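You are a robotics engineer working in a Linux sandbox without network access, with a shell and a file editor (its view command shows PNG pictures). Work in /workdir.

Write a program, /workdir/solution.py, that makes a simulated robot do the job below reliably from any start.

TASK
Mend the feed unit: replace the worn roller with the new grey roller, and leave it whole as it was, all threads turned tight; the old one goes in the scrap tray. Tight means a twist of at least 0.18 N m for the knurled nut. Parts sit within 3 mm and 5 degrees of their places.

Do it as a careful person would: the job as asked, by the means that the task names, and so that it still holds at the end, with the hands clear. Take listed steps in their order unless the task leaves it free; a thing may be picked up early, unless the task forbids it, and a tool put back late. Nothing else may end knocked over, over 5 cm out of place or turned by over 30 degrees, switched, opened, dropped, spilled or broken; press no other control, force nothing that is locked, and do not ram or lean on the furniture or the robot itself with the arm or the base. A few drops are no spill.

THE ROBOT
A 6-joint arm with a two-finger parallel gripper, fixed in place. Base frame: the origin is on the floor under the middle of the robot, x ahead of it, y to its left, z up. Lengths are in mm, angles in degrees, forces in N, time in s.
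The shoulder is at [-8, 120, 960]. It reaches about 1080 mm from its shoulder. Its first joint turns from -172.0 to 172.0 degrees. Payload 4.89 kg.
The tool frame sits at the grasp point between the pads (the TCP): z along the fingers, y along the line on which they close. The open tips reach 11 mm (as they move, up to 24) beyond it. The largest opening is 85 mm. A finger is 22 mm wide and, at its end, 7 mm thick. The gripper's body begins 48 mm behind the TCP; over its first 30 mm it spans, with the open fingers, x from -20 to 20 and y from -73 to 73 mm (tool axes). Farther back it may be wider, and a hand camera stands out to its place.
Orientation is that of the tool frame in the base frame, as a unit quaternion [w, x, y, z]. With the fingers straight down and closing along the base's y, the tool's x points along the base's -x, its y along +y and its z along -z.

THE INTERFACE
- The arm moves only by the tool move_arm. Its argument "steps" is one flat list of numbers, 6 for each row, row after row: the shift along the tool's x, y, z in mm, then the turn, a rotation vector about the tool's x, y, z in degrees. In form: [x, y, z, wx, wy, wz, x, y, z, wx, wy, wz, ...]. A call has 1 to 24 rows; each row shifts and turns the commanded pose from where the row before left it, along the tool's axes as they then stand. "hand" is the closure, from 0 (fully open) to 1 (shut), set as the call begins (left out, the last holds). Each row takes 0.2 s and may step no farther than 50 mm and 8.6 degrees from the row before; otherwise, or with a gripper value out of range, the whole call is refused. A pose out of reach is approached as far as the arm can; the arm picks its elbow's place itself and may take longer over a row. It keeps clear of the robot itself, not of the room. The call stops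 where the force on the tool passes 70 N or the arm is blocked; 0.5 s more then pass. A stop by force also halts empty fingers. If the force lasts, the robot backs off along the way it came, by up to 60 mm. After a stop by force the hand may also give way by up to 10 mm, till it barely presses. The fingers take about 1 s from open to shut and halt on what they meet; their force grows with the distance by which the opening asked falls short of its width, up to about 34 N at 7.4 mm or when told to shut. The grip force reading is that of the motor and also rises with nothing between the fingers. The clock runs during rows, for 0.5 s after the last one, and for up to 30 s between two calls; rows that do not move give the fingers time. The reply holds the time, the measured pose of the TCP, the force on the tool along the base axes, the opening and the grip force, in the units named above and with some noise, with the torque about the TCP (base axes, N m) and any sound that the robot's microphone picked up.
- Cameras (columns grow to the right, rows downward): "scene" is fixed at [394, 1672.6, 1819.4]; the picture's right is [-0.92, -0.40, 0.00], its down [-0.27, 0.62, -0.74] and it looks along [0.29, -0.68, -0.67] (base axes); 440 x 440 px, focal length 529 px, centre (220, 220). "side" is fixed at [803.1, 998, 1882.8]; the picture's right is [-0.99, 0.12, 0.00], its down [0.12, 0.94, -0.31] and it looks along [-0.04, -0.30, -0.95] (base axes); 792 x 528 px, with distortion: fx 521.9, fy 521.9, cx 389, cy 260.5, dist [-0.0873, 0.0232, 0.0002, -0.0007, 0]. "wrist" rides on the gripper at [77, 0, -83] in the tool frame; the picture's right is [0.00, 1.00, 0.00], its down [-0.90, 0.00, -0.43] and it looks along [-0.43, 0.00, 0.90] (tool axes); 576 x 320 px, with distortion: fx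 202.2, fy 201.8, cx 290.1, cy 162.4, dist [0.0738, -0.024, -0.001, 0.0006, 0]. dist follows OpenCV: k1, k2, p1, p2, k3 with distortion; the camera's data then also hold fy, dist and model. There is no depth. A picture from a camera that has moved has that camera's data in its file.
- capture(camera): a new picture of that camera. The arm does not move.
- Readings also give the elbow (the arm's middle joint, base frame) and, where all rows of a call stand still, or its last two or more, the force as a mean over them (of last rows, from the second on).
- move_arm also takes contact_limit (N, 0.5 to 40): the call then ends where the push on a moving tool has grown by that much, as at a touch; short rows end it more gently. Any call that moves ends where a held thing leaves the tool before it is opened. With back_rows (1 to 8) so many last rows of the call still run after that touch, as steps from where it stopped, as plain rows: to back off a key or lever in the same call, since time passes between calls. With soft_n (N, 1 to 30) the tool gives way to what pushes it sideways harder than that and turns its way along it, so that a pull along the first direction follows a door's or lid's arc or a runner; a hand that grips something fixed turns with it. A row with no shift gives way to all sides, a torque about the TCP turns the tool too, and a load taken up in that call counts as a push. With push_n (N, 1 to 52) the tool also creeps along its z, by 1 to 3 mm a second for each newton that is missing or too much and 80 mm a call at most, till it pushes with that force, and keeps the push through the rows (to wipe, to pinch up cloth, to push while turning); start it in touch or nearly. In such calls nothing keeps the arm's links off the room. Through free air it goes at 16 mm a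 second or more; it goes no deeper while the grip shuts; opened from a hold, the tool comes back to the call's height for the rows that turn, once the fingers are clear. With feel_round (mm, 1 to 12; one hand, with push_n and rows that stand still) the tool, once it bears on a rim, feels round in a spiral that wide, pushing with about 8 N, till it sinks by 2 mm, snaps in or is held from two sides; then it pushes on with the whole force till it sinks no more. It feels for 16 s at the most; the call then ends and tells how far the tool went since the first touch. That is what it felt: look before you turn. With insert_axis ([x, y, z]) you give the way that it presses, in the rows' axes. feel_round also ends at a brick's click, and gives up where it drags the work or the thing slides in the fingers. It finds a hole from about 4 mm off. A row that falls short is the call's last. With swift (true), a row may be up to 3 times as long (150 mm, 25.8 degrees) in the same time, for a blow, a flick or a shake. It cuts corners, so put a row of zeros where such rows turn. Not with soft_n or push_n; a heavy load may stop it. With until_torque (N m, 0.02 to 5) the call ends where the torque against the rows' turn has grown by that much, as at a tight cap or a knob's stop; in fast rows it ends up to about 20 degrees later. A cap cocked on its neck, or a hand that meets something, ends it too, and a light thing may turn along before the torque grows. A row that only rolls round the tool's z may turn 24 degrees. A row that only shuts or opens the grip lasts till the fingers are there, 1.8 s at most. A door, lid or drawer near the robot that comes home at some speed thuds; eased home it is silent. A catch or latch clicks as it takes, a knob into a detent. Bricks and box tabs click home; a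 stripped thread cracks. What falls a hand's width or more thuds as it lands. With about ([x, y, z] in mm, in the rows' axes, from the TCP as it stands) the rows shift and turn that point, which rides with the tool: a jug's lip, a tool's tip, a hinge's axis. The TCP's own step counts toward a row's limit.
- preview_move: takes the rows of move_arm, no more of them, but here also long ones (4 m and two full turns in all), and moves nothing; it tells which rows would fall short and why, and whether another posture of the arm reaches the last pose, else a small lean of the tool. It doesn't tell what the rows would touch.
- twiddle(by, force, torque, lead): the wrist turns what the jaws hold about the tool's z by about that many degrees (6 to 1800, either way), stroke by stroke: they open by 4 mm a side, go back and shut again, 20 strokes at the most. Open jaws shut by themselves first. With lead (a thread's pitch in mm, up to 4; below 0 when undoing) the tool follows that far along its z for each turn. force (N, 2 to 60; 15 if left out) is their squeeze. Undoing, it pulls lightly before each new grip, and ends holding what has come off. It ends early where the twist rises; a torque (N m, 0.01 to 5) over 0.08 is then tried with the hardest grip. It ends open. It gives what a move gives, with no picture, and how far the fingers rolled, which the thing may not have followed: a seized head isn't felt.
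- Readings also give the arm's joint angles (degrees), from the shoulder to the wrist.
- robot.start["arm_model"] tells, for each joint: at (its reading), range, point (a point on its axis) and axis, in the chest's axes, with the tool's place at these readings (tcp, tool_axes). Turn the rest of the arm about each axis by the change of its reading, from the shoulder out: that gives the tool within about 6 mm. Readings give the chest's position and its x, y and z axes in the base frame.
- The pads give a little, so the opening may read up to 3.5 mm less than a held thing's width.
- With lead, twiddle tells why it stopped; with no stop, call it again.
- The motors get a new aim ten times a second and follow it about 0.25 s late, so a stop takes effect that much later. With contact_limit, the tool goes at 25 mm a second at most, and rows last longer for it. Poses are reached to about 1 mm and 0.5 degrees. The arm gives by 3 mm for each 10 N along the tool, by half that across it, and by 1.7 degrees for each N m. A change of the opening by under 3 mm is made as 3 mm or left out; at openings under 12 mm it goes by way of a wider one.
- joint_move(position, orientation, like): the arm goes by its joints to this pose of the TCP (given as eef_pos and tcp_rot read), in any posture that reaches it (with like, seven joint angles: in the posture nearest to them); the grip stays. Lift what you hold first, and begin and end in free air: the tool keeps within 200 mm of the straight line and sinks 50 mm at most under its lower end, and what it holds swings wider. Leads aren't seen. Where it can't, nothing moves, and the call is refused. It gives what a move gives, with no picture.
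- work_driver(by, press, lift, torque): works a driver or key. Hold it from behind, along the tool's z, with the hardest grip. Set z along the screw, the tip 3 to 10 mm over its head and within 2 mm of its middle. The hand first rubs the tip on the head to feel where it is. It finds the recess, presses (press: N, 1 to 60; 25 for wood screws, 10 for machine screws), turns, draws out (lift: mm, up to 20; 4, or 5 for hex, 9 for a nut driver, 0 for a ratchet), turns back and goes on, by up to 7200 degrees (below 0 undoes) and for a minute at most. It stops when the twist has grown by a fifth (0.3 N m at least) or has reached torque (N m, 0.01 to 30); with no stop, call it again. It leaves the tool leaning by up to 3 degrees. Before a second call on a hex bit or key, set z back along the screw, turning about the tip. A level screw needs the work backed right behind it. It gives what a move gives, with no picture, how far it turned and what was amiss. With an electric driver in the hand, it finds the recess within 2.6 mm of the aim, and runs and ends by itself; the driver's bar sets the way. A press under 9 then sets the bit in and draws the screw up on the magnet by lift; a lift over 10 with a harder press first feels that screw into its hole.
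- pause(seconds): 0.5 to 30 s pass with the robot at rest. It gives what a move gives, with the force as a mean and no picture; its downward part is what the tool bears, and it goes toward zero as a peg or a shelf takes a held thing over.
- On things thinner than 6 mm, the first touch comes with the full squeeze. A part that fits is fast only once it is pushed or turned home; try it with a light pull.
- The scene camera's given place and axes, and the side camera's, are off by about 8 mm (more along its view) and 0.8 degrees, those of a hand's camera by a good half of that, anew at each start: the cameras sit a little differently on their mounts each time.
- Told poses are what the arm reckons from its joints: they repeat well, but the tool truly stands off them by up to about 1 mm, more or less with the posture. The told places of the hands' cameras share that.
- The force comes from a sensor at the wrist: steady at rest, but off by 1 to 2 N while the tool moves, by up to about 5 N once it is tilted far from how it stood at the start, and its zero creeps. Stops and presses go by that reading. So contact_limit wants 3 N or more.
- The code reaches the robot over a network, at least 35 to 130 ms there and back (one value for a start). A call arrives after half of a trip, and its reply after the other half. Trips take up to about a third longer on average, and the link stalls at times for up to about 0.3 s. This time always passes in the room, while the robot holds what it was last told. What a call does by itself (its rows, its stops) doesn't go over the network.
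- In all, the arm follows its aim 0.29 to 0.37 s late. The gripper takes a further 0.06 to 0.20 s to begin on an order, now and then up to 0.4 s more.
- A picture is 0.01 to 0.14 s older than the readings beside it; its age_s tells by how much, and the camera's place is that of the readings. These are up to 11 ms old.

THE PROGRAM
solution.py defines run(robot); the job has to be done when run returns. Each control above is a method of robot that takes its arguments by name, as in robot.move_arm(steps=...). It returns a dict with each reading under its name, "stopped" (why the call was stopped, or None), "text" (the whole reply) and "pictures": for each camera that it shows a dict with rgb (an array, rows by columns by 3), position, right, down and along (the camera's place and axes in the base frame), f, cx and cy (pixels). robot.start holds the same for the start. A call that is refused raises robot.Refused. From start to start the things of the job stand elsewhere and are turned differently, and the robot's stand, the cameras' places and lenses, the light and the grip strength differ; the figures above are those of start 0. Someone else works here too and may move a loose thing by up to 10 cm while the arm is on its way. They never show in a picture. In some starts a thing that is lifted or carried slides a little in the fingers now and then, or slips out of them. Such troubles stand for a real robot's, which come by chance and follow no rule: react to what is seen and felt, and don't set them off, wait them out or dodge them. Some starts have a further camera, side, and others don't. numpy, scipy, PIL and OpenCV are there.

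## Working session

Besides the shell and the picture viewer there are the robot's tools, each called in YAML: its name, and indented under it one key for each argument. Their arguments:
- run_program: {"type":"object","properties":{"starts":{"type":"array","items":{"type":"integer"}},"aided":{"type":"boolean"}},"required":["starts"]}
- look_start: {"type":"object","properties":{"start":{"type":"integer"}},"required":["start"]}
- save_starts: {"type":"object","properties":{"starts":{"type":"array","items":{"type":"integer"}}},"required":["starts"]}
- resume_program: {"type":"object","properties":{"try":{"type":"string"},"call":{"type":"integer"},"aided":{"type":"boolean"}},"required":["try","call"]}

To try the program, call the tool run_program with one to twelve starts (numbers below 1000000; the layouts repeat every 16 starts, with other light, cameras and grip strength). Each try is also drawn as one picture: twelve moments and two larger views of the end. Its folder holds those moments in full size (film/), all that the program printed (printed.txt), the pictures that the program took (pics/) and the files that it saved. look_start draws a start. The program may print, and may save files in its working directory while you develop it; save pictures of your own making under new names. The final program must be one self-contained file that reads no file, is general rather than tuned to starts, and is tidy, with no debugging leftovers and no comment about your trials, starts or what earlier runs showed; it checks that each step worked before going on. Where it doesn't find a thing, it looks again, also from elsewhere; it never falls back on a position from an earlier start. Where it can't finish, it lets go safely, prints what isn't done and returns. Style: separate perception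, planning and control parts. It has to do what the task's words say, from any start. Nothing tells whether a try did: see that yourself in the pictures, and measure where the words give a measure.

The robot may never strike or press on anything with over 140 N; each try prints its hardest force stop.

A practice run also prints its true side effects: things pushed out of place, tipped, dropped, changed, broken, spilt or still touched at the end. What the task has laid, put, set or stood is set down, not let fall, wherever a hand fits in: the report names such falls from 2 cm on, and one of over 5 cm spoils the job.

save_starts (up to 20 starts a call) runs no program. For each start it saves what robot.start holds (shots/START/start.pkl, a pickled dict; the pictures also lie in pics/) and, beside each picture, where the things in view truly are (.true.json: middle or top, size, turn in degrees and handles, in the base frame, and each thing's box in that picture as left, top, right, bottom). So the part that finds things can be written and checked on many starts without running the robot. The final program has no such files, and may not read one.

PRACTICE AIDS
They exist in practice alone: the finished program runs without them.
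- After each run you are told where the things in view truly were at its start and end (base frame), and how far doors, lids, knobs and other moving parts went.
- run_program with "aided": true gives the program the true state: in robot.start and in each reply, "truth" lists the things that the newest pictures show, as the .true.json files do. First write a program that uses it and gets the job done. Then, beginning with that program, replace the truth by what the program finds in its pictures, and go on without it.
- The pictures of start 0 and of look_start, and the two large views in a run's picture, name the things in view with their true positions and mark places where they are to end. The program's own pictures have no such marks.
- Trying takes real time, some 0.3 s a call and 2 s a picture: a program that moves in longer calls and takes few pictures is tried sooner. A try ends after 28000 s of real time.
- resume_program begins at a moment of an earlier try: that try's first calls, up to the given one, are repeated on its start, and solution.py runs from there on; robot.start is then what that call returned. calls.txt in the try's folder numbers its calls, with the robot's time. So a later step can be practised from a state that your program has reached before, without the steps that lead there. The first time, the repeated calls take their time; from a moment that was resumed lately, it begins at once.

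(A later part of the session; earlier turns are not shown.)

run_program:
  starts: [104,105,106,107,108,109,110,111]

```text
start 104: the program ran to its end; ended at 852 s after 503 calls; force stops 0; side effects: none; picture: runs/025_start104/film.png
truly, at the start (base frame, mm): feed unit middle [675.0, 608.0, 831.0], turned 31.0 degrees; drive gear middle [675.0, 608.0, 807.0], turned 31.0 degrees; grey roller middle [722.0, 509.0, 800.0], turned 136.0 degrees; bridge plate middle [675.0, 608.0, 869.0], turned 31.0 degrees; knurled nut middle [631.0, 581.0, 881.0], turned 32.0 degrees; knurled nut middle [719.0, 635.0, 881.0], turned 32.0 degrees; worn roller middle [675.0, 608.0, 832.0], turned 32.0 degrees; scrap top [815.0, 303.0, 784.0], turned -63.0 degrees; feed unit leaflet middle [347.0, 723.0, 913.0], turned -47.0 degrees
truly, at the end (base frame, mm): feed unit middle [673.0, 608.0, 831.0], turned 40.0 degrees; drive gear middle [672.0, 607.0, 807.0], turned 40.0 degrees; grey roller middle [673.0, 608.0, 832.0], turned 97.0 degrees; brass bush middle [673.0, 608.0, 858.0], turned 36.0 degrees; bridge plate middle [672.0, 608.0, 869.0], turned 41.0 degrees; knurled nut middle [632.0, 575.0, 881.0], turned -17.0 degrees; knurled nut middle [713.0, 641.0, 881.0], turned 129.0 degrees; worn roller middle [814.0, 304.0, 804.0], turned 31.0 degrees; scrap top [815.0, 303.0, 784.0], turned -63.0 degrees; scrap tray middle [815.0, 303.0, 794.0], turned -63.0 degrees; speed dial middle [957.0, 429.0, 834.0], turned to -45.0 degrees (shut -45.0, open 45.0); skiver switch middle [922.0, 466.0, 831.0], turned to 9.0 degrees (shut 9.0, open -9.0); bench brush middle [1055.0, 245.0, 798.0], turned -45.0 degrees; chestnut leather offcut middle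 [848.0, 566.0, 781.0], turned -95.0 degrees; burnishing wheel middle [1122.0, 405.0, 875.0], turned to 0.0 degrees (shut 0.0, open 360.0); burnisher switch middle [1128.0, 280.0, 817.0], turned to 9.0 degrees (shut 9.0, open -9.0)
truly, parts that move: foot lift lever turns from 0 (shut) to 60 (open) degrees: -0 at the start, -0 to -0 on the way, -0 at the end; brown leather turns from 0 (shut) to 80 (open) degrees: 0.6 at the start, 0.6 to 0.6 on the way, 0.6 at the end; thickness dial turns from -60 (shut) to 120 (open) degrees: 0 at the start, 0 to 0 on the way, 0 at the end; presser foot slides from 0 (shut) to 8 (open) mm: 0.4 at the start, 0.4 to 0.4 on the way, 0.4 at the end; small knurled knob turns from -180 (shut) to 180 (open) degrees: 0 at the start, 0 to 0 on the way, 0 at the end; wide knurled knob turns from -180 (shut) to 180 (open) degrees: 0 at the start, 0 to 0 on the way, 0 at the end; spindle feed knob turns from -180 (shut) to 180 (open) degrees: 0 at the start, 0 to 0 on the way, 0 at the end; brown leather turns from 0 (shut) to 80 (open) degrees: 0.6 at the start, 0.6 to 0.6 on the way, 0.6 at the end
Done: the grey roller is in, both nuts are tight and the worn roller is in the tray.
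sim 852 real 925 cpu 40 calls 503

start 105: the program ran to its end; ended at 773 s after 470 calls; force stops 0; side effects: none; picture: runs/025_start105/film.png
truly, at the start (base frame, mm): feed unit middle [702.0, 474.0, 831.0], turned -115.0 degrees; drive gear middle [702.0, 474.0, 807.0], turned -115.0 degrees; grey roller middle [753.0, 381.0, 800.0], turned 131.0 degrees; brass bush middle [702.0, 474.0, 858.0], turned -115.0 degrees; bridge plate middle [702.0, 474.0, 869.0], turned -115.0 degrees; knurled nut middle [724.0, 521.0, 881.0], turned -115.0 degrees; knurled nut middle [680.0, 427.0, 881.0], turned -115.0 degrees; worn roller middle [702.0, 474.0, 832.0], turned -115.0 degrees; scrap top [822.0, 244.0, 784.0], turned -71.0 degrees; feed unit leaflet middle [342.0, 684.0, 913.0], turned -46.0 degrees
truly, at the end (base frame, mm): feed unit middle [702.0, 474.0, 831.0], turned -115.0 degrees; drive gear middle [702.0, 474.0, 807.0], turned -115.0 degrees; grey roller middle [702.0, 474.0, 832.0], turned 86.0 degrees; brass bush middle [702.0, 474.0, 858.0], turned -135.0 degrees; bridge plate middle [702.0, 474.0, 869.0], turned -115.0 degrees; knurled nut middle [725.0, 521.0, 881.0], turned 21.0 degrees; knurled nut middle [680.0, 427.0, 881.0], turned 76.0 degrees; worn roller middle [823.0, 244.0, 804.0], turned -145.0 degrees; scrap top [822.0, 244.0, 784.0], turned -71.0 degrees; scrap tray middle [822.0, 244.0, 794.0], turned -71.0 degrees; skiver switch middle [958.0, 360.0, 831.0], turned to 9.0 degrees (shut 9.0, open -9.0); speed dial middle [993.0, 322.0, 834.0], turned to -45.0 degrees (shut -45.0, open 45.0); chestnut leather offcut middle [884.0, 460.0, 781.0], turned -95.0 degrees; burnishing wheel middle [1158.0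, 299.0, 875.0], turned to 0.0 degrees (shut 0.0, open 360.0); bench brush middle [1090.0, 138.0, 798.0], turned -45.0 degrees; spindle feed knob middle [857.0, 567.0, 808.0], turned to 0.0 degrees (shut -180.0, open 180.0)
truly, parts that move: foot lift lever turns from 0 (shut) to 60 (open) degrees: -0 at the start, -0 to -0 on the way, -0 at the end; thickness dial turns from -60 (shut) to 120 (open) degrees: 0 at the start, 0 to 0 on the way, 0 at the end; brown leather turns from 0 (shut) to 80 (open) degrees: 0.6 at the start, 0.6 to 0.6 on the way, 0.6 at the end; presser foot slides from 0 (shut) to 8 (open) mm: 0.4 at the start, 0.4 to 0.4 on the way, 0.4 at the end; small knurled knob turns from -180 (shut) to 180 (open) degrees: 0 at the start, 0 to 0 on the way, 0 at the end; brown leather turns from 0 (shut) to 80 (open) degrees: -0.5 at the start, -0.5 to -0.5 on the way, -0.5 at the end; wide knurled knob turns from -180 (shut) to 180 (open) degrees: 0 at the start, 0 to 0 on the way, 0 at the end; brown leather turns from 0 (shut) to 80 (open) degrees: 0.6 at the start, 0.6 to 0.6 on the way, 0.6 at the end
Done: the grey roller is in, both nuts are tight and the worn roller is in the tray.
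sim 773 real 834 cpu 35 calls 470

start 106: the program ran to its end; ended at 746 s after 476 calls; force stops 0; side effects: none; picture: runs/025_start106/film.png
truly, at the start (base frame, mm): feed unit middle [635.0, 582.0, 831.0], turned -26.0 degrees; drive gear middle [635.0, 582.0, 807.0], turned -26.0 degrees; grey roller middle [769.0, 475.0, 800.0], turned 119.0 degrees; bridge plate middle [635.0, 582.0, 869.0], turned -26.0 degrees; knurled nut middle [589.0, 605.0, 881.0], turned -26.0 degrees; knurled nut middle [682.0, 559.0, 881.0], turned -26.0 degrees; worn roller middle [635.0, 582.0, 832.0], turned -26.0 degrees; scrap top [803.0, 333.0, 784.0], turned -55.0 degrees; feed unit leaflet middle [320.0, 793.0, 913.0], turned -44.0 degrees
truly, at the end (base frame, mm): feed unit middle [635.0, 582.0, 831.0], turned -26.0 degrees; drive gear middle [636.0, 582.0, 807.0], turned -26.0 degrees; grey roller middle [636.0, 582.0, 832.0], turned 50.0 degrees; bridge plate middle [635.0, 582.0, 869.0], turned -26.0 degrees; knurled nut middle [589.0, 605.0, 881.0], turned -152.0 degrees; knurled nut middle [682.0, 559.0, 881.0], turned -85.0 degrees; worn roller middle [804.0, 334.0, 804.0], turned -131.0 degrees; scrap top [803.0, 333.0, 784.0], turned -55.0 degrees; scrap tray middle [803.0, 333.0, 794.0], turned -55.0 degrees; skiver switch middle [993.0, 466.0, 831.0], turned to 9.0 degrees (shut 9.0, open -9.0); speed dial middle [1028.0, 429.0, 834.0], turned to -45.0 degrees (shut -45.0, open 45.0); chestnut leather offcut middle [919.0, 566.0, 781.0], turned -95.0 degrees; spindle feed knob middle [893.0, 674.0, 808.0], turned to 0.0 degrees (shut -180.0, open 180.0); bench brush middle [1126.0, 244.0, 798.0], turned -45.0 degrees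; burnishing wheel middle [1193.0, 405.0, 875.0], turned to 0.0 degrees (shut 0.0, open 360.0); hand wheel middle [1075.0, 622.0, 846.0], turned to 0.0 degrees (shut 0.0, open 360.0)
truly, parts that move: foot lift lever turns from 0 (shut) to 60 (open) degrees: -0 at the start, -0 to -0 on the way, -0 at the end; brown leather turns from 0 (shut) to 80 (open) degrees: 0.6 at the start, 0.6 to 0.6 on the way, 0.6 at the end; thickness dial turns from -60 (shut) to 120 (open) degrees: 0 at the start, 0 to 0 on the way, 0 at the end; small knurled knob turns from -180 (shut) to 180 (open) degrees: 0 at the start, 0 to 0 on the way, 0 at the end; presser foot slides from 0 (shut) to 8 (open) mm: 0.4 at the start, 0.4 to 0.4 on the way, 0.4 at the end; brown leather turns from 0 (shut) to 80 (open) degrees: -0.5 at the start, -0.5 to -0.5 on the way, -0.5 at the end; brown leather turns from 0 (shut) to 80 (open) degrees: 0.6 at the start, -0 to 0.6 on the way, 0.6 at the end; wide knurled knob turns from -180 (shut) to 180 (open) degrees: 0 at the start, 0 to 0 on the way, 0 at the end
Done: the grey roller is in, both nuts are tight and the worn roller is in the tray.
sim 746 real 827 cpu 37 calls 476

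start 107: the program ran to its end; ended at 924 s after 540 calls; force stops 0; side effects: none; picture: runs/025_start107/film.png
truly, at the start (base frame, mm): feed unit middle [678.0, 588.0, 831.0], turned -85.0 degrees; drive gear middle [678.0, 588.0, 807.0], turned -85.0 degrees; grey roller middle [835.0, 507.0, 800.0], turned 161.0 degrees; brass bush middle [678.0, 588.0, 858.0], turned -85.0 degrees; bridge plate middle [678.0, 588.0, 869.0], turned -85.0 degrees; knurled nut middle [674.0, 640.0, 881.0], turned -85.0 degrees; knurled nut middle [682.0, 536.0, 881.0], turned -85.0 degrees; worn roller middle [678.0, 588.0, 832.0], turned -85.0 degrees; scrap top [873.0, 360.0, 784.0], turned -36.0 degrees
truly, at the end (base frame, mm): feed unit middle [670.0, 591.0, 831.0], turned -88.0 degrees; drive gear middle [670.0, 591.0, 807.0], turned -88.0 degrees; grey roller middle [671.0, 591.0, 832.0], turned -171.0 degrees; brass bush middle [670.0, 592.0, 858.0], turned -122.0 degrees; bridge plate middle [671.0, 592.0, 869.0], turned -87.0 degrees; knurled nut middle [668.0, 643.0, 881.0], turned 161.0 degrees; knurled nut middle [672.0, 540.0, 881.0], turned -98.0 degrees; worn roller middle [872.0, 361.0, 804.0], turned -115.0 degrees; scrap top [873.0, 360.0, 784.0], turned -36.0 degrees; scrap tray middle [873.0, 360.0, 794.0], turned -36.0 degrees; skiver switch middle [1029.0, 501.0, 831.0], turned to 9.0 degrees (shut 9.0, open -9.0); speed dial middle [1063.0, 464.0, 834.0], turned to -45.0 degrees (shut -45.0, open 45.0); chestnut leather offcut middle [955.0, 601.0, 781.0], turned -95.0 degrees; bench brush middle [1161.0, 280.0, 798.0], turned -45.0 degrees; burnishing wheel middle [1229.0, 440.0, 875.0], turned to 0.0 degrees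 (shut 0.0, open 360.0); spindle feed knob middle [928.0, 709.0, 808.0], turned to 0.0 degrees (shut -180.0, open 180.0)
truly, parts that move: foot lift lever turns from 0 (shut) to 60 (open) degrees: -0 at the start, -0 to -0 on the way, -0 at the end; wide knurled knob turns from -180 (shut) to 180 (open) degrees: 0 at the start, 0 to 0 on the way, 0 at the end; spindle feed knob turns from -180 (shut) to 180 (open) degrees: 0 at the start, 0 to 0 on the way, 0 at the end; small knurled knob turns from -180 (shut) to 180 (open) degrees: 0 at the start, 0 to 0 on the way, 0 at the end; brown leather turns from 0 (shut) to 80 (open) degrees: 0.6 at the start, 0.6 to 0.6 on the way, 0.6 at the end; roller tilt knob turns from -180 (shut) to 180 (open) degrees: 0 at the start, 0 to 0 on the way, 0 at the end; skiver switch turns from 9 (shut) to -9 (open) degrees: 9 at the start, 9 to 9 on the way, 9 at the end; speed dial turns from -45 (shut) to 45 (open) degrees: -45 at the start, -45 to -45 on the way, -45 at the end
Trying again: the knurled nut is not where it was
Trying again: it slipped out of the fingers
Done: the grey roller is in, both nuts are tight and the worn roller is in the tray.
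sim 924 real 987 cpu 78 calls 540

start 108: the program ran to its end; ended at 799 s after 490 calls; force stops 0; side effects: none; picture: runs/025_start108/film.png
truly, at the start (base frame, mm): feed unit middle [616.0, 625.0, 831.0], turned -39.0 degrees; drive gear middle [616.0, 625.0, 807.0], turned -39.0 degrees; grey roller middle [692.0, 498.0, 800.0], turned 138.0 degrees; brass bush middle [616.0, 625.0, 858.0], turned -39.0 degrees; bridge plate middle [616.0, 625.0, 869.0], turned -39.0 degrees; knurled nut middle [575.0, 657.0, 881.0], turned -39.0 degrees; knurled nut middle [656.0, 592.0, 881.0], turned -39.0 degrees; worn roller middle [616.0, 625.0, 832.0], turned -39.0 degrees; scrap top [831.0, 320.0, 784.0], turned -25.0 degrees; scrap tray middle [831.0, 320.0, 794.0], turned -25.0 degrees
truly, at the end (base frame, mm): feed unit middle [614.0, 623.0, 831.0], turned -38.0 degrees; drive gear middle [614.0, 623.0, 807.0], turned -39.0 degrees; grey roller middle [614.0, 623.0, 832.0], turned -171.0 degrees; bridge plate middle [615.0, 623.0, 869.0], turned -39.0 degrees; knurled nut middle [574.0, 655.0, 881.0], turned -161.0 degrees; knurled nut middle [655.0, 591.0, 881.0], turned 70.0 degrees; worn roller middle [830.0, 320.0, 804.0], turned 46.0 degrees; scrap top [831.0, 320.0, 784.0], turned -25.0 degrees; scrap tray middle [831.0, 320.0, 794.0], turned -25.0 degrees; speed dial middle [993.0, 464.0, 834.0], turned to -45.0 degrees (shut -45.0, open 45.0); skiver switch middle [958.0, 501.0, 831.0], turned to 9.0 degrees (shut 9.0, open -9.0); bench brush middle [1090.0, 280.0, 798.0], turned -45.0 degrees; chestnut leather offcut middle [884.0, 601.0, 781.0], turned -95.0 degrees; burnishing wheel middle [1158.0, 441.0,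 875.0], turned to 0.0 degrees (shut 0.0, open 360.0); burnisher switch middle [1163.0, 315.0, 817.0], turned to 9.0 degrees (shut 9.0, open -9.0); hand wheel middle [1039.0, 658.0, 846.0], turned to 0.0 degrees (shut 0.0, open 360.0)
truly, parts that move: foot lift lever turns from 0 (shut) to 60 (open) degrees: -0 at the start, -0 to -0 on the way, -0 at the end; brown leather turns from 0 (shut) to 80 (open) degrees: 0.6 at the start, 0.6 to 0.6 on the way, 0.6 at the end; thickness dial turns from -60 (shut) to 120 (open) degrees: 0 at the start, 0 to 0 on the way, 0 at the end; small knurled knob turns from -180 (shut) to 180 (open) degrees: 0 at the start, 0 to 0 on the way, 0 at the end; presser foot slides from 0 (shut) to 8 (open) mm: 0.4 at the start, 0.4 to 0.4 on the way, 0.4 at the end; brown leather turns from 0 (shut) to 80 (open) degrees: -0.5 at the start, -0.5 to -0.5 on the way, -0.5 at the end; brown leather turns from 0 (shut) to 80 (open) degrees: 0.6 at the start, -0 to 0.6 on the way, 0.6 at the end; wide knurled knob turns from -180 (shut) to 180 (open) degrees: 0 at the start, 0 to 0 on the way, 0 at the end
Trying again: it slipped out of the fingers
Done: the grey roller is in, both nuts are tight and the worn roller is in the tray.
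sim 799 real 837 cpu 37 calls 490

start 109: the program ran to its end; ended at 1191 s after 601 calls; force stops 0; side effects: none; picture: runs/025_start109/film.png
truly, at the start (base frame, mm): feed unit middle [633.0, 651.0, 831.0], turned -2.0 degrees; drive gear middle [633.0, 651.0, 807.0], turned -2.0 degrees; grey roller middle [704.0, 507.0, 800.0], turned 158.0 degrees; brass bush middle [633.0, 651.0, 858.0], turned -2.0 degrees; bridge plate middle [633.0, 651.0, 869.0], turned -2.0 degrees; knurled nut middle [581.0, 653.0, 881.0], turned -2.0 degrees; knurled nut middle [685.0, 649.0, 881.0], turned -2.0 degrees; worn roller middle [633.0, 651.0, 832.0], turned -2.0 degrees; scrap top [758.0, 357.0, 784.0], turned -70.0 degrees
truly, at the end (base frame, mm): feed unit middle [626.0, 649.0, 831.0], turned 1.0 degrees; drive gear middle [626.0, 649.0, 807.0], turned 1.0 degrees; grey roller middle [626.0, 649.0, 832.0], turned 78.0 degrees; bridge plate middle [626.0, 649.0, 869.0], turned 1.0 degrees; knurled nut middle [574.0, 648.0, 881.0], turned -71.0 degrees; knurled nut middle [678.0, 650.0, 881.0], turned -94.0 degrees; worn roller middle [757.0, 356.0, 804.0], turned -2.0 degrees; scrap top [758.0, 357.0, 784.0], turned -70.0 degrees; scrap tray middle [758.0, 357.0, 794.0], turned -70.0 degrees; skiver switch middle [887.0, 501.0, 831.0], turned to 9.0 degrees (shut 9.0, open -9.0); speed dial middle [922.0, 464.0, 834.0], turned to -45.0 degrees (shut -45.0, open 45.0); chestnut leather offcut middle [813.0, 601.0, 781.0], turned -95.0 degrees; bench brush middle [1020.0, 280.0, 798.0], turned -45.0 degrees; burnishing wheel middle [1087.0, 440.0, 875.0], turned to 0.0 degrees (shut 0.0, open 360.0); burnisher switch middle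 [1092.0, 314.0, 817.0], turned to 9.0 degrees (shut 9.0, open -9.0); hand wheel middle [969.0, 658.0, 846.0], turned to 0.0 degrees (shut 0.0, open 360.0)
truly, parts that move: foot lift lever turns from 0 (shut) to 60 (open) degrees: -0 at the start, -0 to -0 on the way, -0 at the end; brown leather turns from 0 (shut) to 80 (open) degrees: 0.6 at the start, -0 to 0.6 on the way, 0.6 at the end; thickness dial turns from -60 (shut) to 120 (open) degrees: 0 at the start, 0 to 0 on the way, 0 at the end; presser foot slides from 0 (shut) to 8 (open) mm: 0.4 at the start, 0.4 to 0.4 on the way, 0.4 at the end; small knurled knob turns from -180 (shut) to 180 (open) degrees: 0 at the start, 0 to 0 on the way, 0 at the end; wide knurled knob turns from -180 (shut) to 180 (open) degrees: 0 at the start, 0 to 0 on the way, 0 at the end; spindle feed knob turns from -180 (shut) to 180 (open) degrees: 0 at the start, 0 to 0 on the way, 0 at the end; brown leather turns from 0 (shut) to 80 (open) degrees: 0.6 at the start, 0.6 to 0.6 on the way, 0.6 at the end
Trying again: it slipped out of the fingers
Trying again: the knurled nut has moved
Done: the grey roller is in, both nuts are tight and the worn roller is in the tray.
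sim 1190 real 1281 cpu 207 calls 601

start 110: the program ran to its end; ended at 797 s after 470 calls; force stops 0; side effects: none; picture: runs/025_start110/film.png
truly, at the start (base frame, mm): feed unit middle [648.0, 502.0, 831.0], turned -57.0 degrees; drive gear middle [648.0, 502.0, 807.0], turned -57.0 degrees; grey roller middle [737.0, 564.0, 800.0], turned 153.0 degrees; brass bush middle [648.0, 502.0, 858.0], turned -57.0 degrees; bridge plate middle [648.0, 502.0, 869.0], turned -57.0 degrees; knurled nut middle [619.0, 545.0, 881.0], turned -57.0 degrees; knurled nut middle [676.0, 458.0, 881.0], turned -57.0 degrees; worn roller middle [648.0, 502.0, 832.0], turned -57.0 degrees; scrap top [810.0, 430.0, 784.0], turned -39.0 degrees
truly, at the end (base frame, mm): feed unit middle [648.0, 502.0, 831.0], turned -57.0 degrees; drive gear middle [647.0, 502.0, 807.0], turned -57.0 degrees; grey roller middle [648.0, 502.0, 832.0], turned 175.0 degrees; brass bush middle [648.0, 502.0, 858.0], turned -46.0 degrees; bridge plate middle [648.0, 502.0, 869.0], turned -57.0 degrees; knurled nut middle [619.0, 546.0, 881.0], turned 129.0 degrees; knurled nut middle [676.0, 458.0, 881.0], turned 79.0 degrees; worn roller middle [810.0, 429.0, 804.0], turned -102.0 degrees; scrap top [810.0, 430.0, 784.0], turned -39.0 degrees; scrap tray middle [810.0, 430.0, 794.0], turned -39.0 degrees; skiver switch middle [958.0, 572.0, 831.0], turned to 9.0 degrees (shut 9.0, open -9.0); speed dial middle [993.0, 535.0, 834.0], turned to -45.0 degrees (shut -45.0, open 45.0); chestnut leather offcut middle [884.0, 672.0, 781.0], turned -95.0 degrees; bench brush middle [1090.0, 350.0, 798.0], turned -45.0 degrees; burnishing wheel middle [1158.0, 511.0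, 875.0], turned to 0.0 degrees (shut 0.0, open 360.0); burnisher switch middle [1163.0, 385.0, 817.0], turned to 9.0 degrees (shut 9.0, open -9.0)
truly, parts that move: skiver switch turns from 9 (shut) to -9 (open) degrees: 9 at the start, 9 to 9 on the way, 9 at the end; speed dial turns from -45 (shut) to 45 (open) degrees: -45 at the start, -45 to -45 on the way, -45 at the end; spindle feed knob turns from -180 (shut) to 180 (open) degrees: 0 at the start, 0 to 0 on the way, 0 at the end; wide knurled knob turns from -180 (shut) to 180 (open) degrees: 0 at the start, 0 to 0 on the way, 0 at the end; small knurled knob turns from -180 (shut) to 180 (open) degrees: 0 at the start, 0 to 0 on the way, 0 at the end; brown leather turns from 0 (shut) to 80 (open) degrees: 0.6 at the start, -0 to 0.6 on the way, 0.6 at the end; brown leather turns from 0 (shut) to 80 (open) degrees: -0 at the start, -0 to -0 on the way, -0 at the end; brown leather turns from 0 (shut) to 80 (open) degrees: 0.6 at the start, 0.6 to 0.6 on the way, 0.6 at the end
Done: the grey roller is in, both nuts are tight and the worn roller is in the tray.
sim 797 real 853 cpu 38 calls 470

start 111: the program ran to its end; ended at 832 s after 492 calls; force stops 0; side effects: none; picture: runs/025_start111/film.png
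truly, at the start (base frame, mm): feed unit middle [635.0, 507.0, 831.0], turned -63.0 degrees; drive gear middle [635.0, 507.0, 807.0], turned -63.0 degrees; grey roller middle [725.0, 405.0, 800.0], turned 130.0 degrees; brass bush middle [635.0, 507.0, 858.0], turned -63.0 degrees; bridge plate middle [635.0, 507.0, 869.0], turned -63.0 degrees; knurled nut middle [611.0, 553.0, 881.0], turned -63.0 degrees; knurled nut middle [658.0, 461.0, 881.0], turned -63.0 degrees; worn roller middle [635.0, 507.0, 832.0], turned -63.0 degrees; scrap top [772.0, 271.0, 784.0], turned -58.0 degrees; scrap tray middle [772.0, 271.0, 794.0], turned -58.0 degrees
truly, at the end (base frame, mm): feed unit middle [634.0, 506.0, 831.0], turned -63.0 degrees; drive gear middle [634.0, 506.0, 807.0], turned -63.0 degrees; grey roller middle [634.0, 506.0, 832.0], turned -123.0 degrees; bridge plate middle [634.0, 506.0, 869.0], turned -63.0 degrees; knurled nut middle [610.0, 552.0, 881.0], turned 113.0 degrees; knurled nut middle [657.0, 459.0, 881.0], turned 80.0 degrees; worn roller middle [771.0, 270.0, 804.0], turned -137.0 degrees; scrap top [772.0, 271.0, 784.0], turned -58.0 degrees; scrap tray middle [772.0, 271.0, 794.0], turned -58.0 degrees; skiver switch middle [922.0, 395.0, 831.0], turned to 9.0 degrees (shut 9.0, open -9.0); speed dial middle [957.0, 358.0, 834.0], turned to -45.0 degrees (shut -45.0, open 45.0); chestnut leather offcut middle [848.0, 495.0, 781.0], turned -95.0 degrees; bench brush middle [1055.0, 174.0, 798.0], turned -45.0 degrees; burnishing wheel middle [1122.0, 334.0, 875.0], turned to 0.0 degrees (shut 0.0, open 360.0); spindle feed knob middle [822.0, 603.0, 808.0], turned to 0.0 degrees (shut -180.0, open 180.0); hand wheel middle [1004.0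, 552.0, 846.0], turned to 0.0 degrees (shut 0.0, open 360.0)
truly, parts that move: foot lift lever turns from 0 (shut) to 60 (open) degrees: -0 at the start, -0 to -0 on the way, -0 at the end; thickness dial turns from -60 (shut) to 120 (open) degrees: 0 at the start, 0 to 0 on the way, 0 at the end; brown leather turns from 0 (shut) to 80 (open) degrees: 0.6 at the start, 0.6 to 0.6 on the way, 0.6 at the end; presser foot slides from 0 (shut) to 8 (open) mm: 0.4 at the start, 0.4 to 0.4 on the way, 0.4 at the end; small knurled knob turns from -180 (shut) to 180 (open) degrees: 0 at the start, 0 to 0 on the way, 0 at the end; brown leather turns from 0 (shut) to 80 (open) degrees: -0.5 at the start, -0.5 to -0.5 on the way, -0.5 at the end; wide knurled knob turns from -180 (shut) to 180 (open) degrees: 0 at the start, 0 to 0 on the way, 0 at the end; brown leather turns from 0 (shut) to 80 (open) degrees: 0.6 at the start, -0 to 0.6 on the way, 0.6 at the end
Done: the grey roller is in, both nuts are tight and the worn roller is in the tray.
sim 832 real 917 cpu 38 calls 492
```

```bash
cd /workdir; cat build.sh; ls runs | tail -30; wc -l src/*.py; ls src_bak*
```

```text
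#!/bin/sh
cd /workdir
case "$1" in
 final) cat src/[a-z]_*.py > solution.py;;
 stress) cat src/[a-z]_*.py dev/tail.py dev/stress.py > solution.py;;
 *) cat src/[a-z]_*.py dev/tail.py > solution.py;;
esac
python -m py_compile solution.py && wc -l solution.py
019_start41
019_start42
019_start43
020_start32
020_start34
020_start36
020_start37
020_start40
020_start41
020_start45
020_start47
021_start40
022_start100
022_start101
022_start102
022_start103
022_start96
022_start97
022_start98
022_start99
023_start103
024_start103
025_start104
025_start105
025_start106
025_start107
025_start108
025_start109
025_start110
025_start111
   215 src/a_model.py
   239 src/b_view.py
   186 src/c_search.py
   142 src/d_room.py
   265 src/d_scene.py
   441 src/e_plan.py
   161 src/f_control.py
   665 src/g_job.py
  2314 total
src_bak1:
a_model.py
b_view.py
c_search.py
d_room.py
d_scene.py
e_plan.py
f_control.py
g_job.py

src_bak2:
a_model.py
b_view.py
c_search.py
d_room.py
d_scene.py
e_plan.py
f_control.py
g_job.py

src_bak3:
a_model.py
b_view.py
c_search.py
d_room.py
d_scene.py
e_plan.py
f_control.py
g_job.py

src_bak4:
a_model.py
b_view.py
c_search.py
d_room.py
d_scene.py
e_plan.py
f_control.py
g_job.py
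```

```bash
cd /workdir; grep -v '^ *[0-9.]* *\.' runs/025_start109/log.txt | cut -c1-200 | head -150
```

```text
   0    0.0  > survey 
   0    0.0   > find_unit 
   1    1.3    . 3 {'swift': False} [422.4, 294.9, 1180.7] y-0 t0.0 F [0.3, 0.5, -0.2] Mz -0.02 o 85.0 
   2    3.5    . 7 {'swift': True} [447.6, 483.6, 1179.9] y51 t0.0 F [-0.1, 0.1, 0.2] Mz 0.01 o 85.0 
   2    3.5    > stereo_views 
   3    4.6     . 2 {'swift': True} [447.8, 483.4, 1179.9] y51 t0.2 F [0.3, 0.0, 0.2] Mz 0.0 o 85.0 
   5    6.1     . 3 {'swift': True} [405.0, 517.9, 1180.2] y51 t0.0 F [0.5, 0.1, -0.2] Mz -0.02 o 85.0 
   7    7.5     . 3 {'swift': True} [413.6, 440.4, 1180.7] y51 t0.1 F [0.0, 0.6, 0.1] Mz -0.01 o 85.0 
   9    9.0     . 3 {'swift': True} [491.3, 448.1, 1180.4] y51 t0.2 F [-0.1, 0.6, 0.3] Mz -0.01 o 85.0 
  10    9.0   > stereo_views 
  11   17.3    . 7 {'swift': True} [529.7, 558.6, 1155.1] y139 t0.2 F [0.1, 0.1, 0.2] Mz -0.01 o 85.0 
  13   18.8    . 3 {'swift': True} [494.1, 517.1, 1155.3] y139 t0.1 F [0.3, 1.2, 0.5] Mz -0.02 o 85.0 
  15   20.3    . 3 {'swift': True} [571.2, 522.2, 1154.6] y139 t0.2 F [0.1, 0.1, 0.9] Mz -0.01 o 85.0 
  17   21.7    . 3 {'swift': True} [566.5, 599.9, 1155.0] y139 t0.2 F [0.3, 0.0, 0.1] Mz 0.0 o 85.0 
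  18   21.7   > stereo_views 
  19   25.2    . 13 {'swift': True} [596.9, 495.4, 1155.4] y-41 t0.1 F [0.0, 0.6, 0.3] Mz -0.02 o 85.0 
  21   26.7    . 3 {'swift': True} [633.3, 536.0, 1155.0] y-41 t0.1 F [-0.1, 0.1, 0.1] Mz 0.0 o 85.0 
  23   28.1    . 3 {'swift': True} [555.8, 531.4, 1155.3] y-41 t0.1 F [0.6, 0.7, 0.4] Mz -0.02 o 85.0 
  25   29.6    . 3 {'swift': True} [560.2, 453.6, 1155.1] y-41 t0.2 F [-0.3, 0.7, 0.2] Mz -0.02 o 85.0 
  26   29.6   = calibrate  [633.0 651.8 776.4 y178.0 t0.0] [-1.34, -1.88, -1.05, -0.04, 0.14, -0.75]  0.60/587 0.17/658 0.20/806 0.19/703 0.16/602 0.59/2917 cpu 2.6
  26   29.6   > tall_things 
  26   29.6    > stereo_views 
  27   40.7     . 10 {'swift': True} [234.8, 446.4, 1340.5] y69 t0.0 F [0.3, 0.2, -0.2] Mz -0.02 o 85.0 
  29   42.2     . 3 {'swift': True} [184.3, 467.2, 1340.3] y69 t0.0 F [0.7, 0.0, 0.4] Mz 0.0 o 85.0 
  31   43.6     . 3 {'swift': True} [214.8, 395.7, 1340.2] y69 t0.2 F [-0.3, 0.3, 0.1] Mz 0.0 o 85.0 
  33   45.1     . 3 {'swift': True} [286.5, 426.5, 1340.2] y69 t0.2 F [0.0, 0.3, 0.3] Mz -0.01 o 85.0 
  34   45.1   > tall_things 
  34   45.1    > stereo_views 
  35   49.5     . 8 {'swift': True} [482.1, 229.2, 1340.5] y29 t0.3 F [0.4, 0.1, -0.1] Mz -0.01 o 85.0 
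  37   50.9     . 3 {'swift': True} [455.7, 278.0, 1340.5] y29 t0.2 F [0.3, 0.2, 0.1] Mz -0.02 o 85.0 
  39   52.4     . 3 {'swift': True} [433.3, 203.2, 1340.4] y29 t0.1 F [0.2, 0.6, 0.5] Mz -0.02 o 85.0 
  41   53.8     . 3 {'swift': True} [508.1, 181.1, 1340.2] y29 t0.1 F [0.4, 0.0, -0.1] Mz 0.01 o 85.0 
  42   53.8   > look_around 
  42   53.8    > travel 
  43   61.6     . 24 {'swift': True} [624.3, 621.6, 941.8] y-92 t0.2 F [0.1, 0.2, -0.1] Mz -0.01 o 85.0 
  44   62.7     . 2 {'swift': True} [632.5, 651.3, 941.4] y-100 t0.3 F [0.5, 0.2, -0.1] Mz -0.02 o 85.0 
  45   62.7    > travel 
  46   64.8     . 6 {'swift': True} [632.6, 651.3, 941.7] y-20 t0.3 F [-0.1, 0.6, -0.3] Mz -0.02 o 85.0 
  47   64.8    > travel 
  48   67.3     . 8 {'swift': True} [632.6, 651.4, 941.9] y80 t0.2 F [0.6, 0.2, 0.3] Mz -0.01 o 85.0 
  49   67.3    > travel 
  50   69.8     . 8 {'swift': True} [632.3, 651.7, 941.7] y180 t0.2 F [0.6, 0.5, 0.4] Mz 0.0 o 85.0 
  51   69.8   = calibrate  [633.2 651.0 777.9 y177.9 t0.0] [-2.51, -2.21, -1.54, -0.14, 0.21, -0.53]  0.60/3482 cpu 1.4
  51   69.8   > touch_unit 
  51   69.8    > travel 
  52   72.7     . 3 {'swift': True} [580.8, 653.0, 949.7] y180 t0.1 F [0.8, 0.0, -0.3] Mz -0.01 o 85.0 
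  53   74.8    . 1 {'hand': 1.0} [580.9, 652.9, 949.5] y180 t0.2 F [0.4, 0.3, -0.1] Mz -0.01 o 0.0 
  54   76.2    . 3 {'swift': False} [580.6, 652.7, 937.7] y180 t0.2 F [-0.2, 0.4, 0.4] Mz 0.0 o 0.0 
  55   79.5    . 23 {'contact_limit': 4.0} [580.8, 652.8, 911.7] y180 t0.2 F [0.3, 0.6, 0.9] Mz 0.01 o 0.0 S 14: contact; the commanded pose now lies on the row's line
  56   80.7    . 2  [580.8, 653.0, 919.2] y180 t0.2 F [-0.1, 0.5, -0.3] Mz -0.01 o 0.0 
  57   82.5    . 16 {'contact_limit': 4.0} [581.0, 653.0, 911.8] y180 t0.2 F [0.5, 0.2, 0.9] Mz 0.0 o 0.0 S 6: contact; the commanded pose now lies on the row's line,
  58   83.6    . 2  [581.0, 653.0, 919.7] y180 t0.2 F [0.5, 0.3, 0.3] Mz -0.01 o 0.0 
  59   85.2    . 4 {'swift': False} [580.9, 652.9, 949.4] y180 t0.2 F [0.0, 0.4, -0.7] Mz 0.0 o 0.0 
  60   85.2   = candidates scrap tray [('0.71', '[756.8 355.9 793.9 y110.0 t0.0]', ''), ('0.29', '[747.8 337.1 793.9 y20.0 t0.0]', '')]  cpu 0.8
  60   85.2   = candidates grey roller [('0.69', '[703.5 507.2 799.9 y0.0 t0.0]', '')]  cpu 6.0
  60   85.2  > take_off knurled nut-1
  60   85.2   > make_room 
  60   85.2    > slide_unit 
  61   94.4     . 1 {'hand': 0.44} [580.9, 652.9, 949.3] y180 t0.2 F [0.1, 0.5, -0.6] Mz -0.01 o 48.4 
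  61   94.4     > hover_over 
  61   94.4      > travel 
  62   95.9       . 4 {'swift': True} [632.7, 650.2, 920.3] y178 t0.3 F [0.2, 0.6, 0.1] Mz -0.01 o 48.4 
  63   95.9      = track_unit  True [633.4 651.5 779.9 y177.4 t0.0]  0.66/166 0.66/166 cpu 0.1
  63   95.9     > descend 
  64  100.3      . 17 {'contact_limit': 5.0} [633.2, 651.1, 836.7] y178 t0.3 F [0.6, 0.3, 0.6] Mz 0.0 o 48.4 
  65  101.9     . 1 {'hand': 1.0} [633.2, 651.1, 836.7] y178 t0.3 F [0.6, 0.1, 0.7] Mz 0.0 o 35.9 
  66  103.8     . 6 {'contact_limit': 30.0} [623.1, 647.3, 837.5] y177 t0.7 F [15.4, 4.6, -0.1] Mz -0.01 o 35.9 
  67  105.0     . 2  [623.5, 647.8, 836.7] y177 t0.4 F [5.2, -1.2, -0.1] Mz -0.01 o 35.9 
  68  106.8     . 1 {'hand': 0.44} [623.5, 647.7, 836.7] y177 t0.4 F [0.6, 0.6, 0.0] Mz -0.01 o 47.6 
  69  109.1     . 8 {'swift': False} [621.2, 648.6, 919.9] y177 t0.1 F [0.7, 0.5, -0.1] Mz 0.0 o 47.6 
  70  109.1     = track_unit  True [624.3 648.3 779.9 y178.6 t0.0]  0.67/166 0.67/166 cpu 0.1
  70  109.1   > unscrew knurled nut-1
  70  109.1    > reach_for_nut knurled nut-1
  71  110.7     . 1 {'hand': 0.58} [621.3, 648.6, 919.8] y177 t0.1 F [1.0, 0.7, 0.0] Mz 0.0 o 35.5 
  71  110.7     > hover_over 
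  71  110.7      > travel 
  72  113.5       . 10 {'swift': True} [676.2, 647.0, 925.1] y38 t0.3 F [0.3, 0.3, 0.2] Mz 0.0 o 35.5 
  73  113.5      = track_unit  True [624.4 649.3 779.9 y178.7 t0.0]  0.53/172 0.53/172 cpu 0.1
  73  113.5     > descend 
  74  115.7      . 6 {'contact_limit': 5.0} [676.3, 648.5, 899.2] y38 t0.3 F [0.3, 0.5, -0.1] Mz -0.02 o 35.5 
  75  117.1     . 1 {'hand': 1.0} [677.0, 647.2, 899.7] y38 t0.2 F [2.1, -2.1, 0.4] Mz 0.02 o 25.7 
  76  118.0     . 1  [677.0, 647.2, 899.7] y38 t0.2 F [1.5, -2.3, 0.9] Mz 0.03 o 25.7 
  77  119.2     . 1 {'hand': 0.58} [676.0, 647.8, 899.6] y38 t0.2 F [0.6, 0.0, 0.1] Mz 0.0 o 36.3 
  78  121.1    . 6 {'swift': True} [676.2, 647.9, 899.1] y-52 t0.3 F [0.5, 0.4, 0.2] Mz -0.02 o 36.3 
  79  122.7    . 1 {'hand': 1.0} [675.5, 647.4, 899.2] y-52 t0.3 F [-3.2, -1.8, 0.1] Mz -0.01 o 25.7 
  80  123.6    . 1  [675.5, 647.4, 899.2] y-52 t0.3 F [-3.4, -1.2, 0.4] Mz 0.02 o 25.7 
  81  125.9    . 8  [676.5, 646.2, 899.6] y128 t0.3 F [1.6, -3.4, 0.5] Mz -0.03 o 25.4 
  82  127.7    . 1 {'hand': 0.58} [676.5, 646.2, 899.7] y128 t0.3 F [0.9, 0.7, 0.2] Mz -0.01 o 35.9 
  83  130.6    . 10 {'swift': True} [675.8, 647.2, 899.9] y-52 t0.1 F [0.3, 0.7, 0.1] Mz -0.02 o 35.9 
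  84  132.1    . 1 {'hand': 1.0} [675.6, 647.0, 900.0] y-52 t0.1 F [-0.9, -0.6, 0.8] Mz 0.0 o 25.4 
  85  134.4    . 8  [676.6, 646.1, 900.2] y128 t0.2 F [0.2, -2.9, -0.4] Mz -0.04 o 25.4 
  86  135.8    . 1 {'hand': 0.58} [676.0, 647.0, 900.4] y128 t0.2 F [0.5, 0.3, 0.4] Mz -0.02 o 35.9 
  87  138.5    . 10 {'swift': True} [676.0, 647.1, 900.5] y-52 t0.1 F [0.2, 0.3, -0.2] Mz 0.0 o 35.9 
  88  140.1    . 1 {'hand': 1.0} [675.8, 647.0, 900.7] y-52 t0.1 F [-0.9, -0.7, 0.5] Mz 0.02 o 25.4 
  89  142.4    . 8  [676.4, 646.0, 900.8] y128 t0.1 F [2.3, -1.1, 0.0] Mz -0.04 o 25.4 
  90  143.8    . 1 {'hand': 0.58} [676.0, 646.8, 900.9] y128 t0.1 F [0.3, 0.4, 0.2] Mz -0.01 o 35.9 
  91  146.5    . 10 {'swift': True} [676.0, 646.9, 900.5] y-52 t0.3 F [0.3, 0.9, 0.2] Mz -0.02 o 35.9 
  92  147.9    . 1 {'hand': 1.0} [675.8, 646.8, 900.7] y-52 t0.3 F [-0.1, 0.3, -0.2] Mz -0.01 o 25.4 
  93  150.2    . 8  [676.5, 646.0, 901.2] y128 t0.3 F [1.0, -2.3, -0.4] Mz -0.03 o 25.4 
  94  151.6    . 1 {'hand': 0.58} [676.0, 646.9, 901.3] y128 t0.3 F [0.4, 0.5, 0.3] Mz -0.01 o 35.9 
  95  154.3    . 10 {'swift': True} [676.3, 646.5, 901.3] y-52 t0.1 F [0.6, 0.4, 0.5] Mz -0.01 o 35.9 
  96  155.8    . 1 {'hand': 1.0} [676.1, 646.4, 901.4] y-52 t0.1 F [-0.2, -0.1, 0.4] Mz 0.0 o 25.4 
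  97  158.2    . 8  [676.1, 646.5, 901.7] y128 t0.1 F [0.1, -0.2, 0.3] Mz -0.03 o 25.4 
  98  159.5    . 1 {'hand': 0.58} [676.1, 646.5, 901.7] y128 t0.1 F [0.7, 0.1, 0.1] Mz -0.01 o 35.9 
  99  162.3    . 10 {'swift': True} [675.9, 646.6, 901.4] y-52 t0.3 F [0.4, 0.6, 0.4] Mz -0.01 o 35.9 
 100  163.6    . 1 {'hand': 1.0} [676.0, 646.7, 901.6] y-52 t0.3 F [1.1, 1.3, 0.1] Mz 0.0 o 25.4 
 101  166.0    . 8  [676.3, 646.2, 902.1] y128 t0.1 F [1.5, 0.9, 0.8] Mz -0.05 o 25.4 
 102  167.1    . 1 {'hand': 0.58} [676.3, 646.2, 902.1] y128 t0.1 F [0.0, 0.4, 0.1] Mz -0.02 o 35.9 
 103  169.9    . 10 {'swift': True} [676.5, 646.4, 902.0] y-52 t0.3 F [0.6, 0.6, -0.3] Mz -0.01 o 35.9 
 104  171.2    . 1 {'hand': 1.0} [676.4, 646.3, 902.2] y-52 t0.2 F [0.0, 0.4, 0.8] Mz -0.01 o 25.4 
 105  173.7    . 8  [676.2, 646.4, 902.7] y128 t0.3 F [-0.2, 0.2, 0.3] Mz -0.04 o 25.4 
 106  175.0    . 1 {'hand': 0.58} [676.2, 646.4, 902.7] y128 t0.3 F [0.0, 0.7, 0.3] Mz -0.02 o 35.9 
 107  177.7    . 10 {'swift': True} [676.0, 646.6, 902.7] y-52 t0.3 F [0.4, 0.5, 0.3] Mz -0.01 o 35.9 
 108  179.3    . 1 {'hand': 1.0} [675.9, 646.6, 903.2] y-52 t0.3 F [0.6, 0.6, 0.2] Mz 0.0 o 25.4 
 109  181.6    . 8  [676.5, 646.3, 903.4] y128 t0.3 F [0.6, 0.6, 0.3] Mz -0.03 o 25.4 
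 110  183.0    . 1 {'hand': 0.58} [676.5, 646.3, 903.5] y128 t0.3 F [0.8, 0.4, 0.0] Mz -0.02 o 35.9 
 111  185.8    . 10 {'swift': True} [676.3, 646.3, 903.2] y-52 t0.1 F [0.5, 0.3, 0.0] Mz -0.01 o 35.9 
 112  187.3    . 1 {'hand': 1.0} [676.4, 646.4, 903.1] y-52 t0.2 F [1.4, 1.1, -0.1] Mz 0.0 o 25.4 
 113  189.6    . 8  [676.2, 646.8, 903.6] y128 t0.3 F [0.5, 0.1, 0.0] Mz -0.06 o 25.4 
 114  191.0    . 1 {'hand': 0.58} [676.2, 646.8, 903.6] y128 t0.3 F [0.8, 0.3, 0.1] Mz -0.03 o 35.9 
 115  193.7    . 10 {'swift': True} [675.9, 646.8, 903.9] y-52 t0.0 F [0.3, 0.3, 0.0] Mz -0.01 o 35.9 
 116  195.3    . 1 {'hand': 1.0} [675.7, 646.7, 904.1] y-52 t0.0 F [-0.5, -0.5, 0.0] Mz 0.0 o 25.4 
 117  197.6    . 8  [676.2, 646.2, 904.3] y128 t0.0 F [0.6, 0.7, -0.2] Mz -0.04 o 25.4 
 118  199.0    . 1 {'hand': 0.58} [676.1, 646.2, 904.3] y128 t0.1 F [0.2, 0.5, 0.0] Mz -0.01 o 35.9 
 119  201.7    . 10 {'swift': True} [675.9, 646.2, 903.9] y-52 t0.3 F [0.5, 0.2, 0.3] Mz -0.01 o 35.9 
 120  203.3    . 1 {'hand': 1.0} [676.1, 646.3, 904.1] y-52 t0.2 F [1.5, 0.8, 0.7] Mz -0.01 o 25.4 
 121  205.6    . 8  [675.9, 646.6, 904.6] y128 t0.3 F [0.1, 0.4, 0.0] Mz -0.03 o 25.4 
 122  207.0    . 1 {'hand': 0.58} [675.9, 646.6, 904.6] y128 t0.3 F [0.7, 0.5, 0.0] Mz -0.01 o 35.9 
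 123  209.7    . 10 {'swift': True} [676.1, 646.1, 904.5] y-52 t0.1 F [0.2, 0.4, -0.5] Mz -0.01 o 35.9 
 124  211.3    . 1 {'hand': 1.0} [676.2, 646.1, 904.6] y-52 t0.1 F [1.2, 0.7, 0.1] Mz 0.0 o 25.4 
 125  213.6    . 8  [675.9, 646.6, 905.3] y128 t0.3 F [-1.1, 2.2, 0.1] Mz -0.03 o 25.4 
 126  214.9    . 1 {'hand': 0.58} [676.1, 646.4, 905.3] y128 t0.3 F [0.5, 0.3, -0.5] Mz 0.0 o 35.9 
 127  217.7    . 10 {'swift': True} [675.8, 646.6, 905.1] y-52 t0.1 F [0.4, 0.3, 0.1] Mz 0.0 o 35.9 
 128  219.0    . 1 {'hand': 1.0} [675.9, 646.6, 905.2] y-52 t0.1 F [1.2, 0.9, 0.4] Mz 0.0 o 25.4 
 129  221.4    . 8  [676.0, 646.2, 905.2] y128 t0.1 F [0.5, 0.0, 0.4] Mz -0.01 o 25.4 
 129  221.4    > comes_off 
 130  223.3     . 6 {'contact_limit': 4.0} [676.0, 646.5, 911.8] y128 t0.1 F [0.5, 0.0, -0.5] Mz 0.0 o 25.4 
 131  223.3    = grip knurled nut was [-1.0 -0.0 19.0 y180.0 t0.1] now [-1.3 -0.0 19.0 y180.0 t0.1]  0.68/65
 132  224.8    . 3 {'swift': False} [676.0, 646.6, 924.1] y128 t0.1 F [0.6, 0.5, -0.6] Mz -0.05 o 25.4 
 132  224.8   > park 
 132  224.8    > set_down 
 132  224.8     > travel 
 133  227.9      . 11 {'swift': False} [624.9, 540.0, 827.3] y135 t0.3 F [0.6, 0.4, -0.3] Mz -0.02 o 25.4 
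 134  230.6     . 10 {'contact_limit': 4.0} [625.2, 540.2, 805.5] y135 t0.3 F [0.2, 0.5, 1.2] Mz -0.01 o 25.4 S 10: contact; the commanded pose now lies on the row's line
 134  230.6     > let_go 
 135  231.9      . 1 {'hand': 0.55} [625.2, 540.2, 805.5] y135 t0.3 F [0.5, 0.5, 0.4] Mz -0.01 o 37.8 
 136  233.5      . 4 {'swift': False} [625.3, 540.3, 841.6] y135 t0.1 F [0.7, 0.2, -0.4] Mz -0.03 o 37.8 
 137  233.5     = track knurled nut-1 True [625.1 540.6 786.9 y135.1 t0.0]  0.61/73 0.61/73 cpu 0.0
 137  233.5  > take_off knurled nut1
 137  233.5   > make_room 
```

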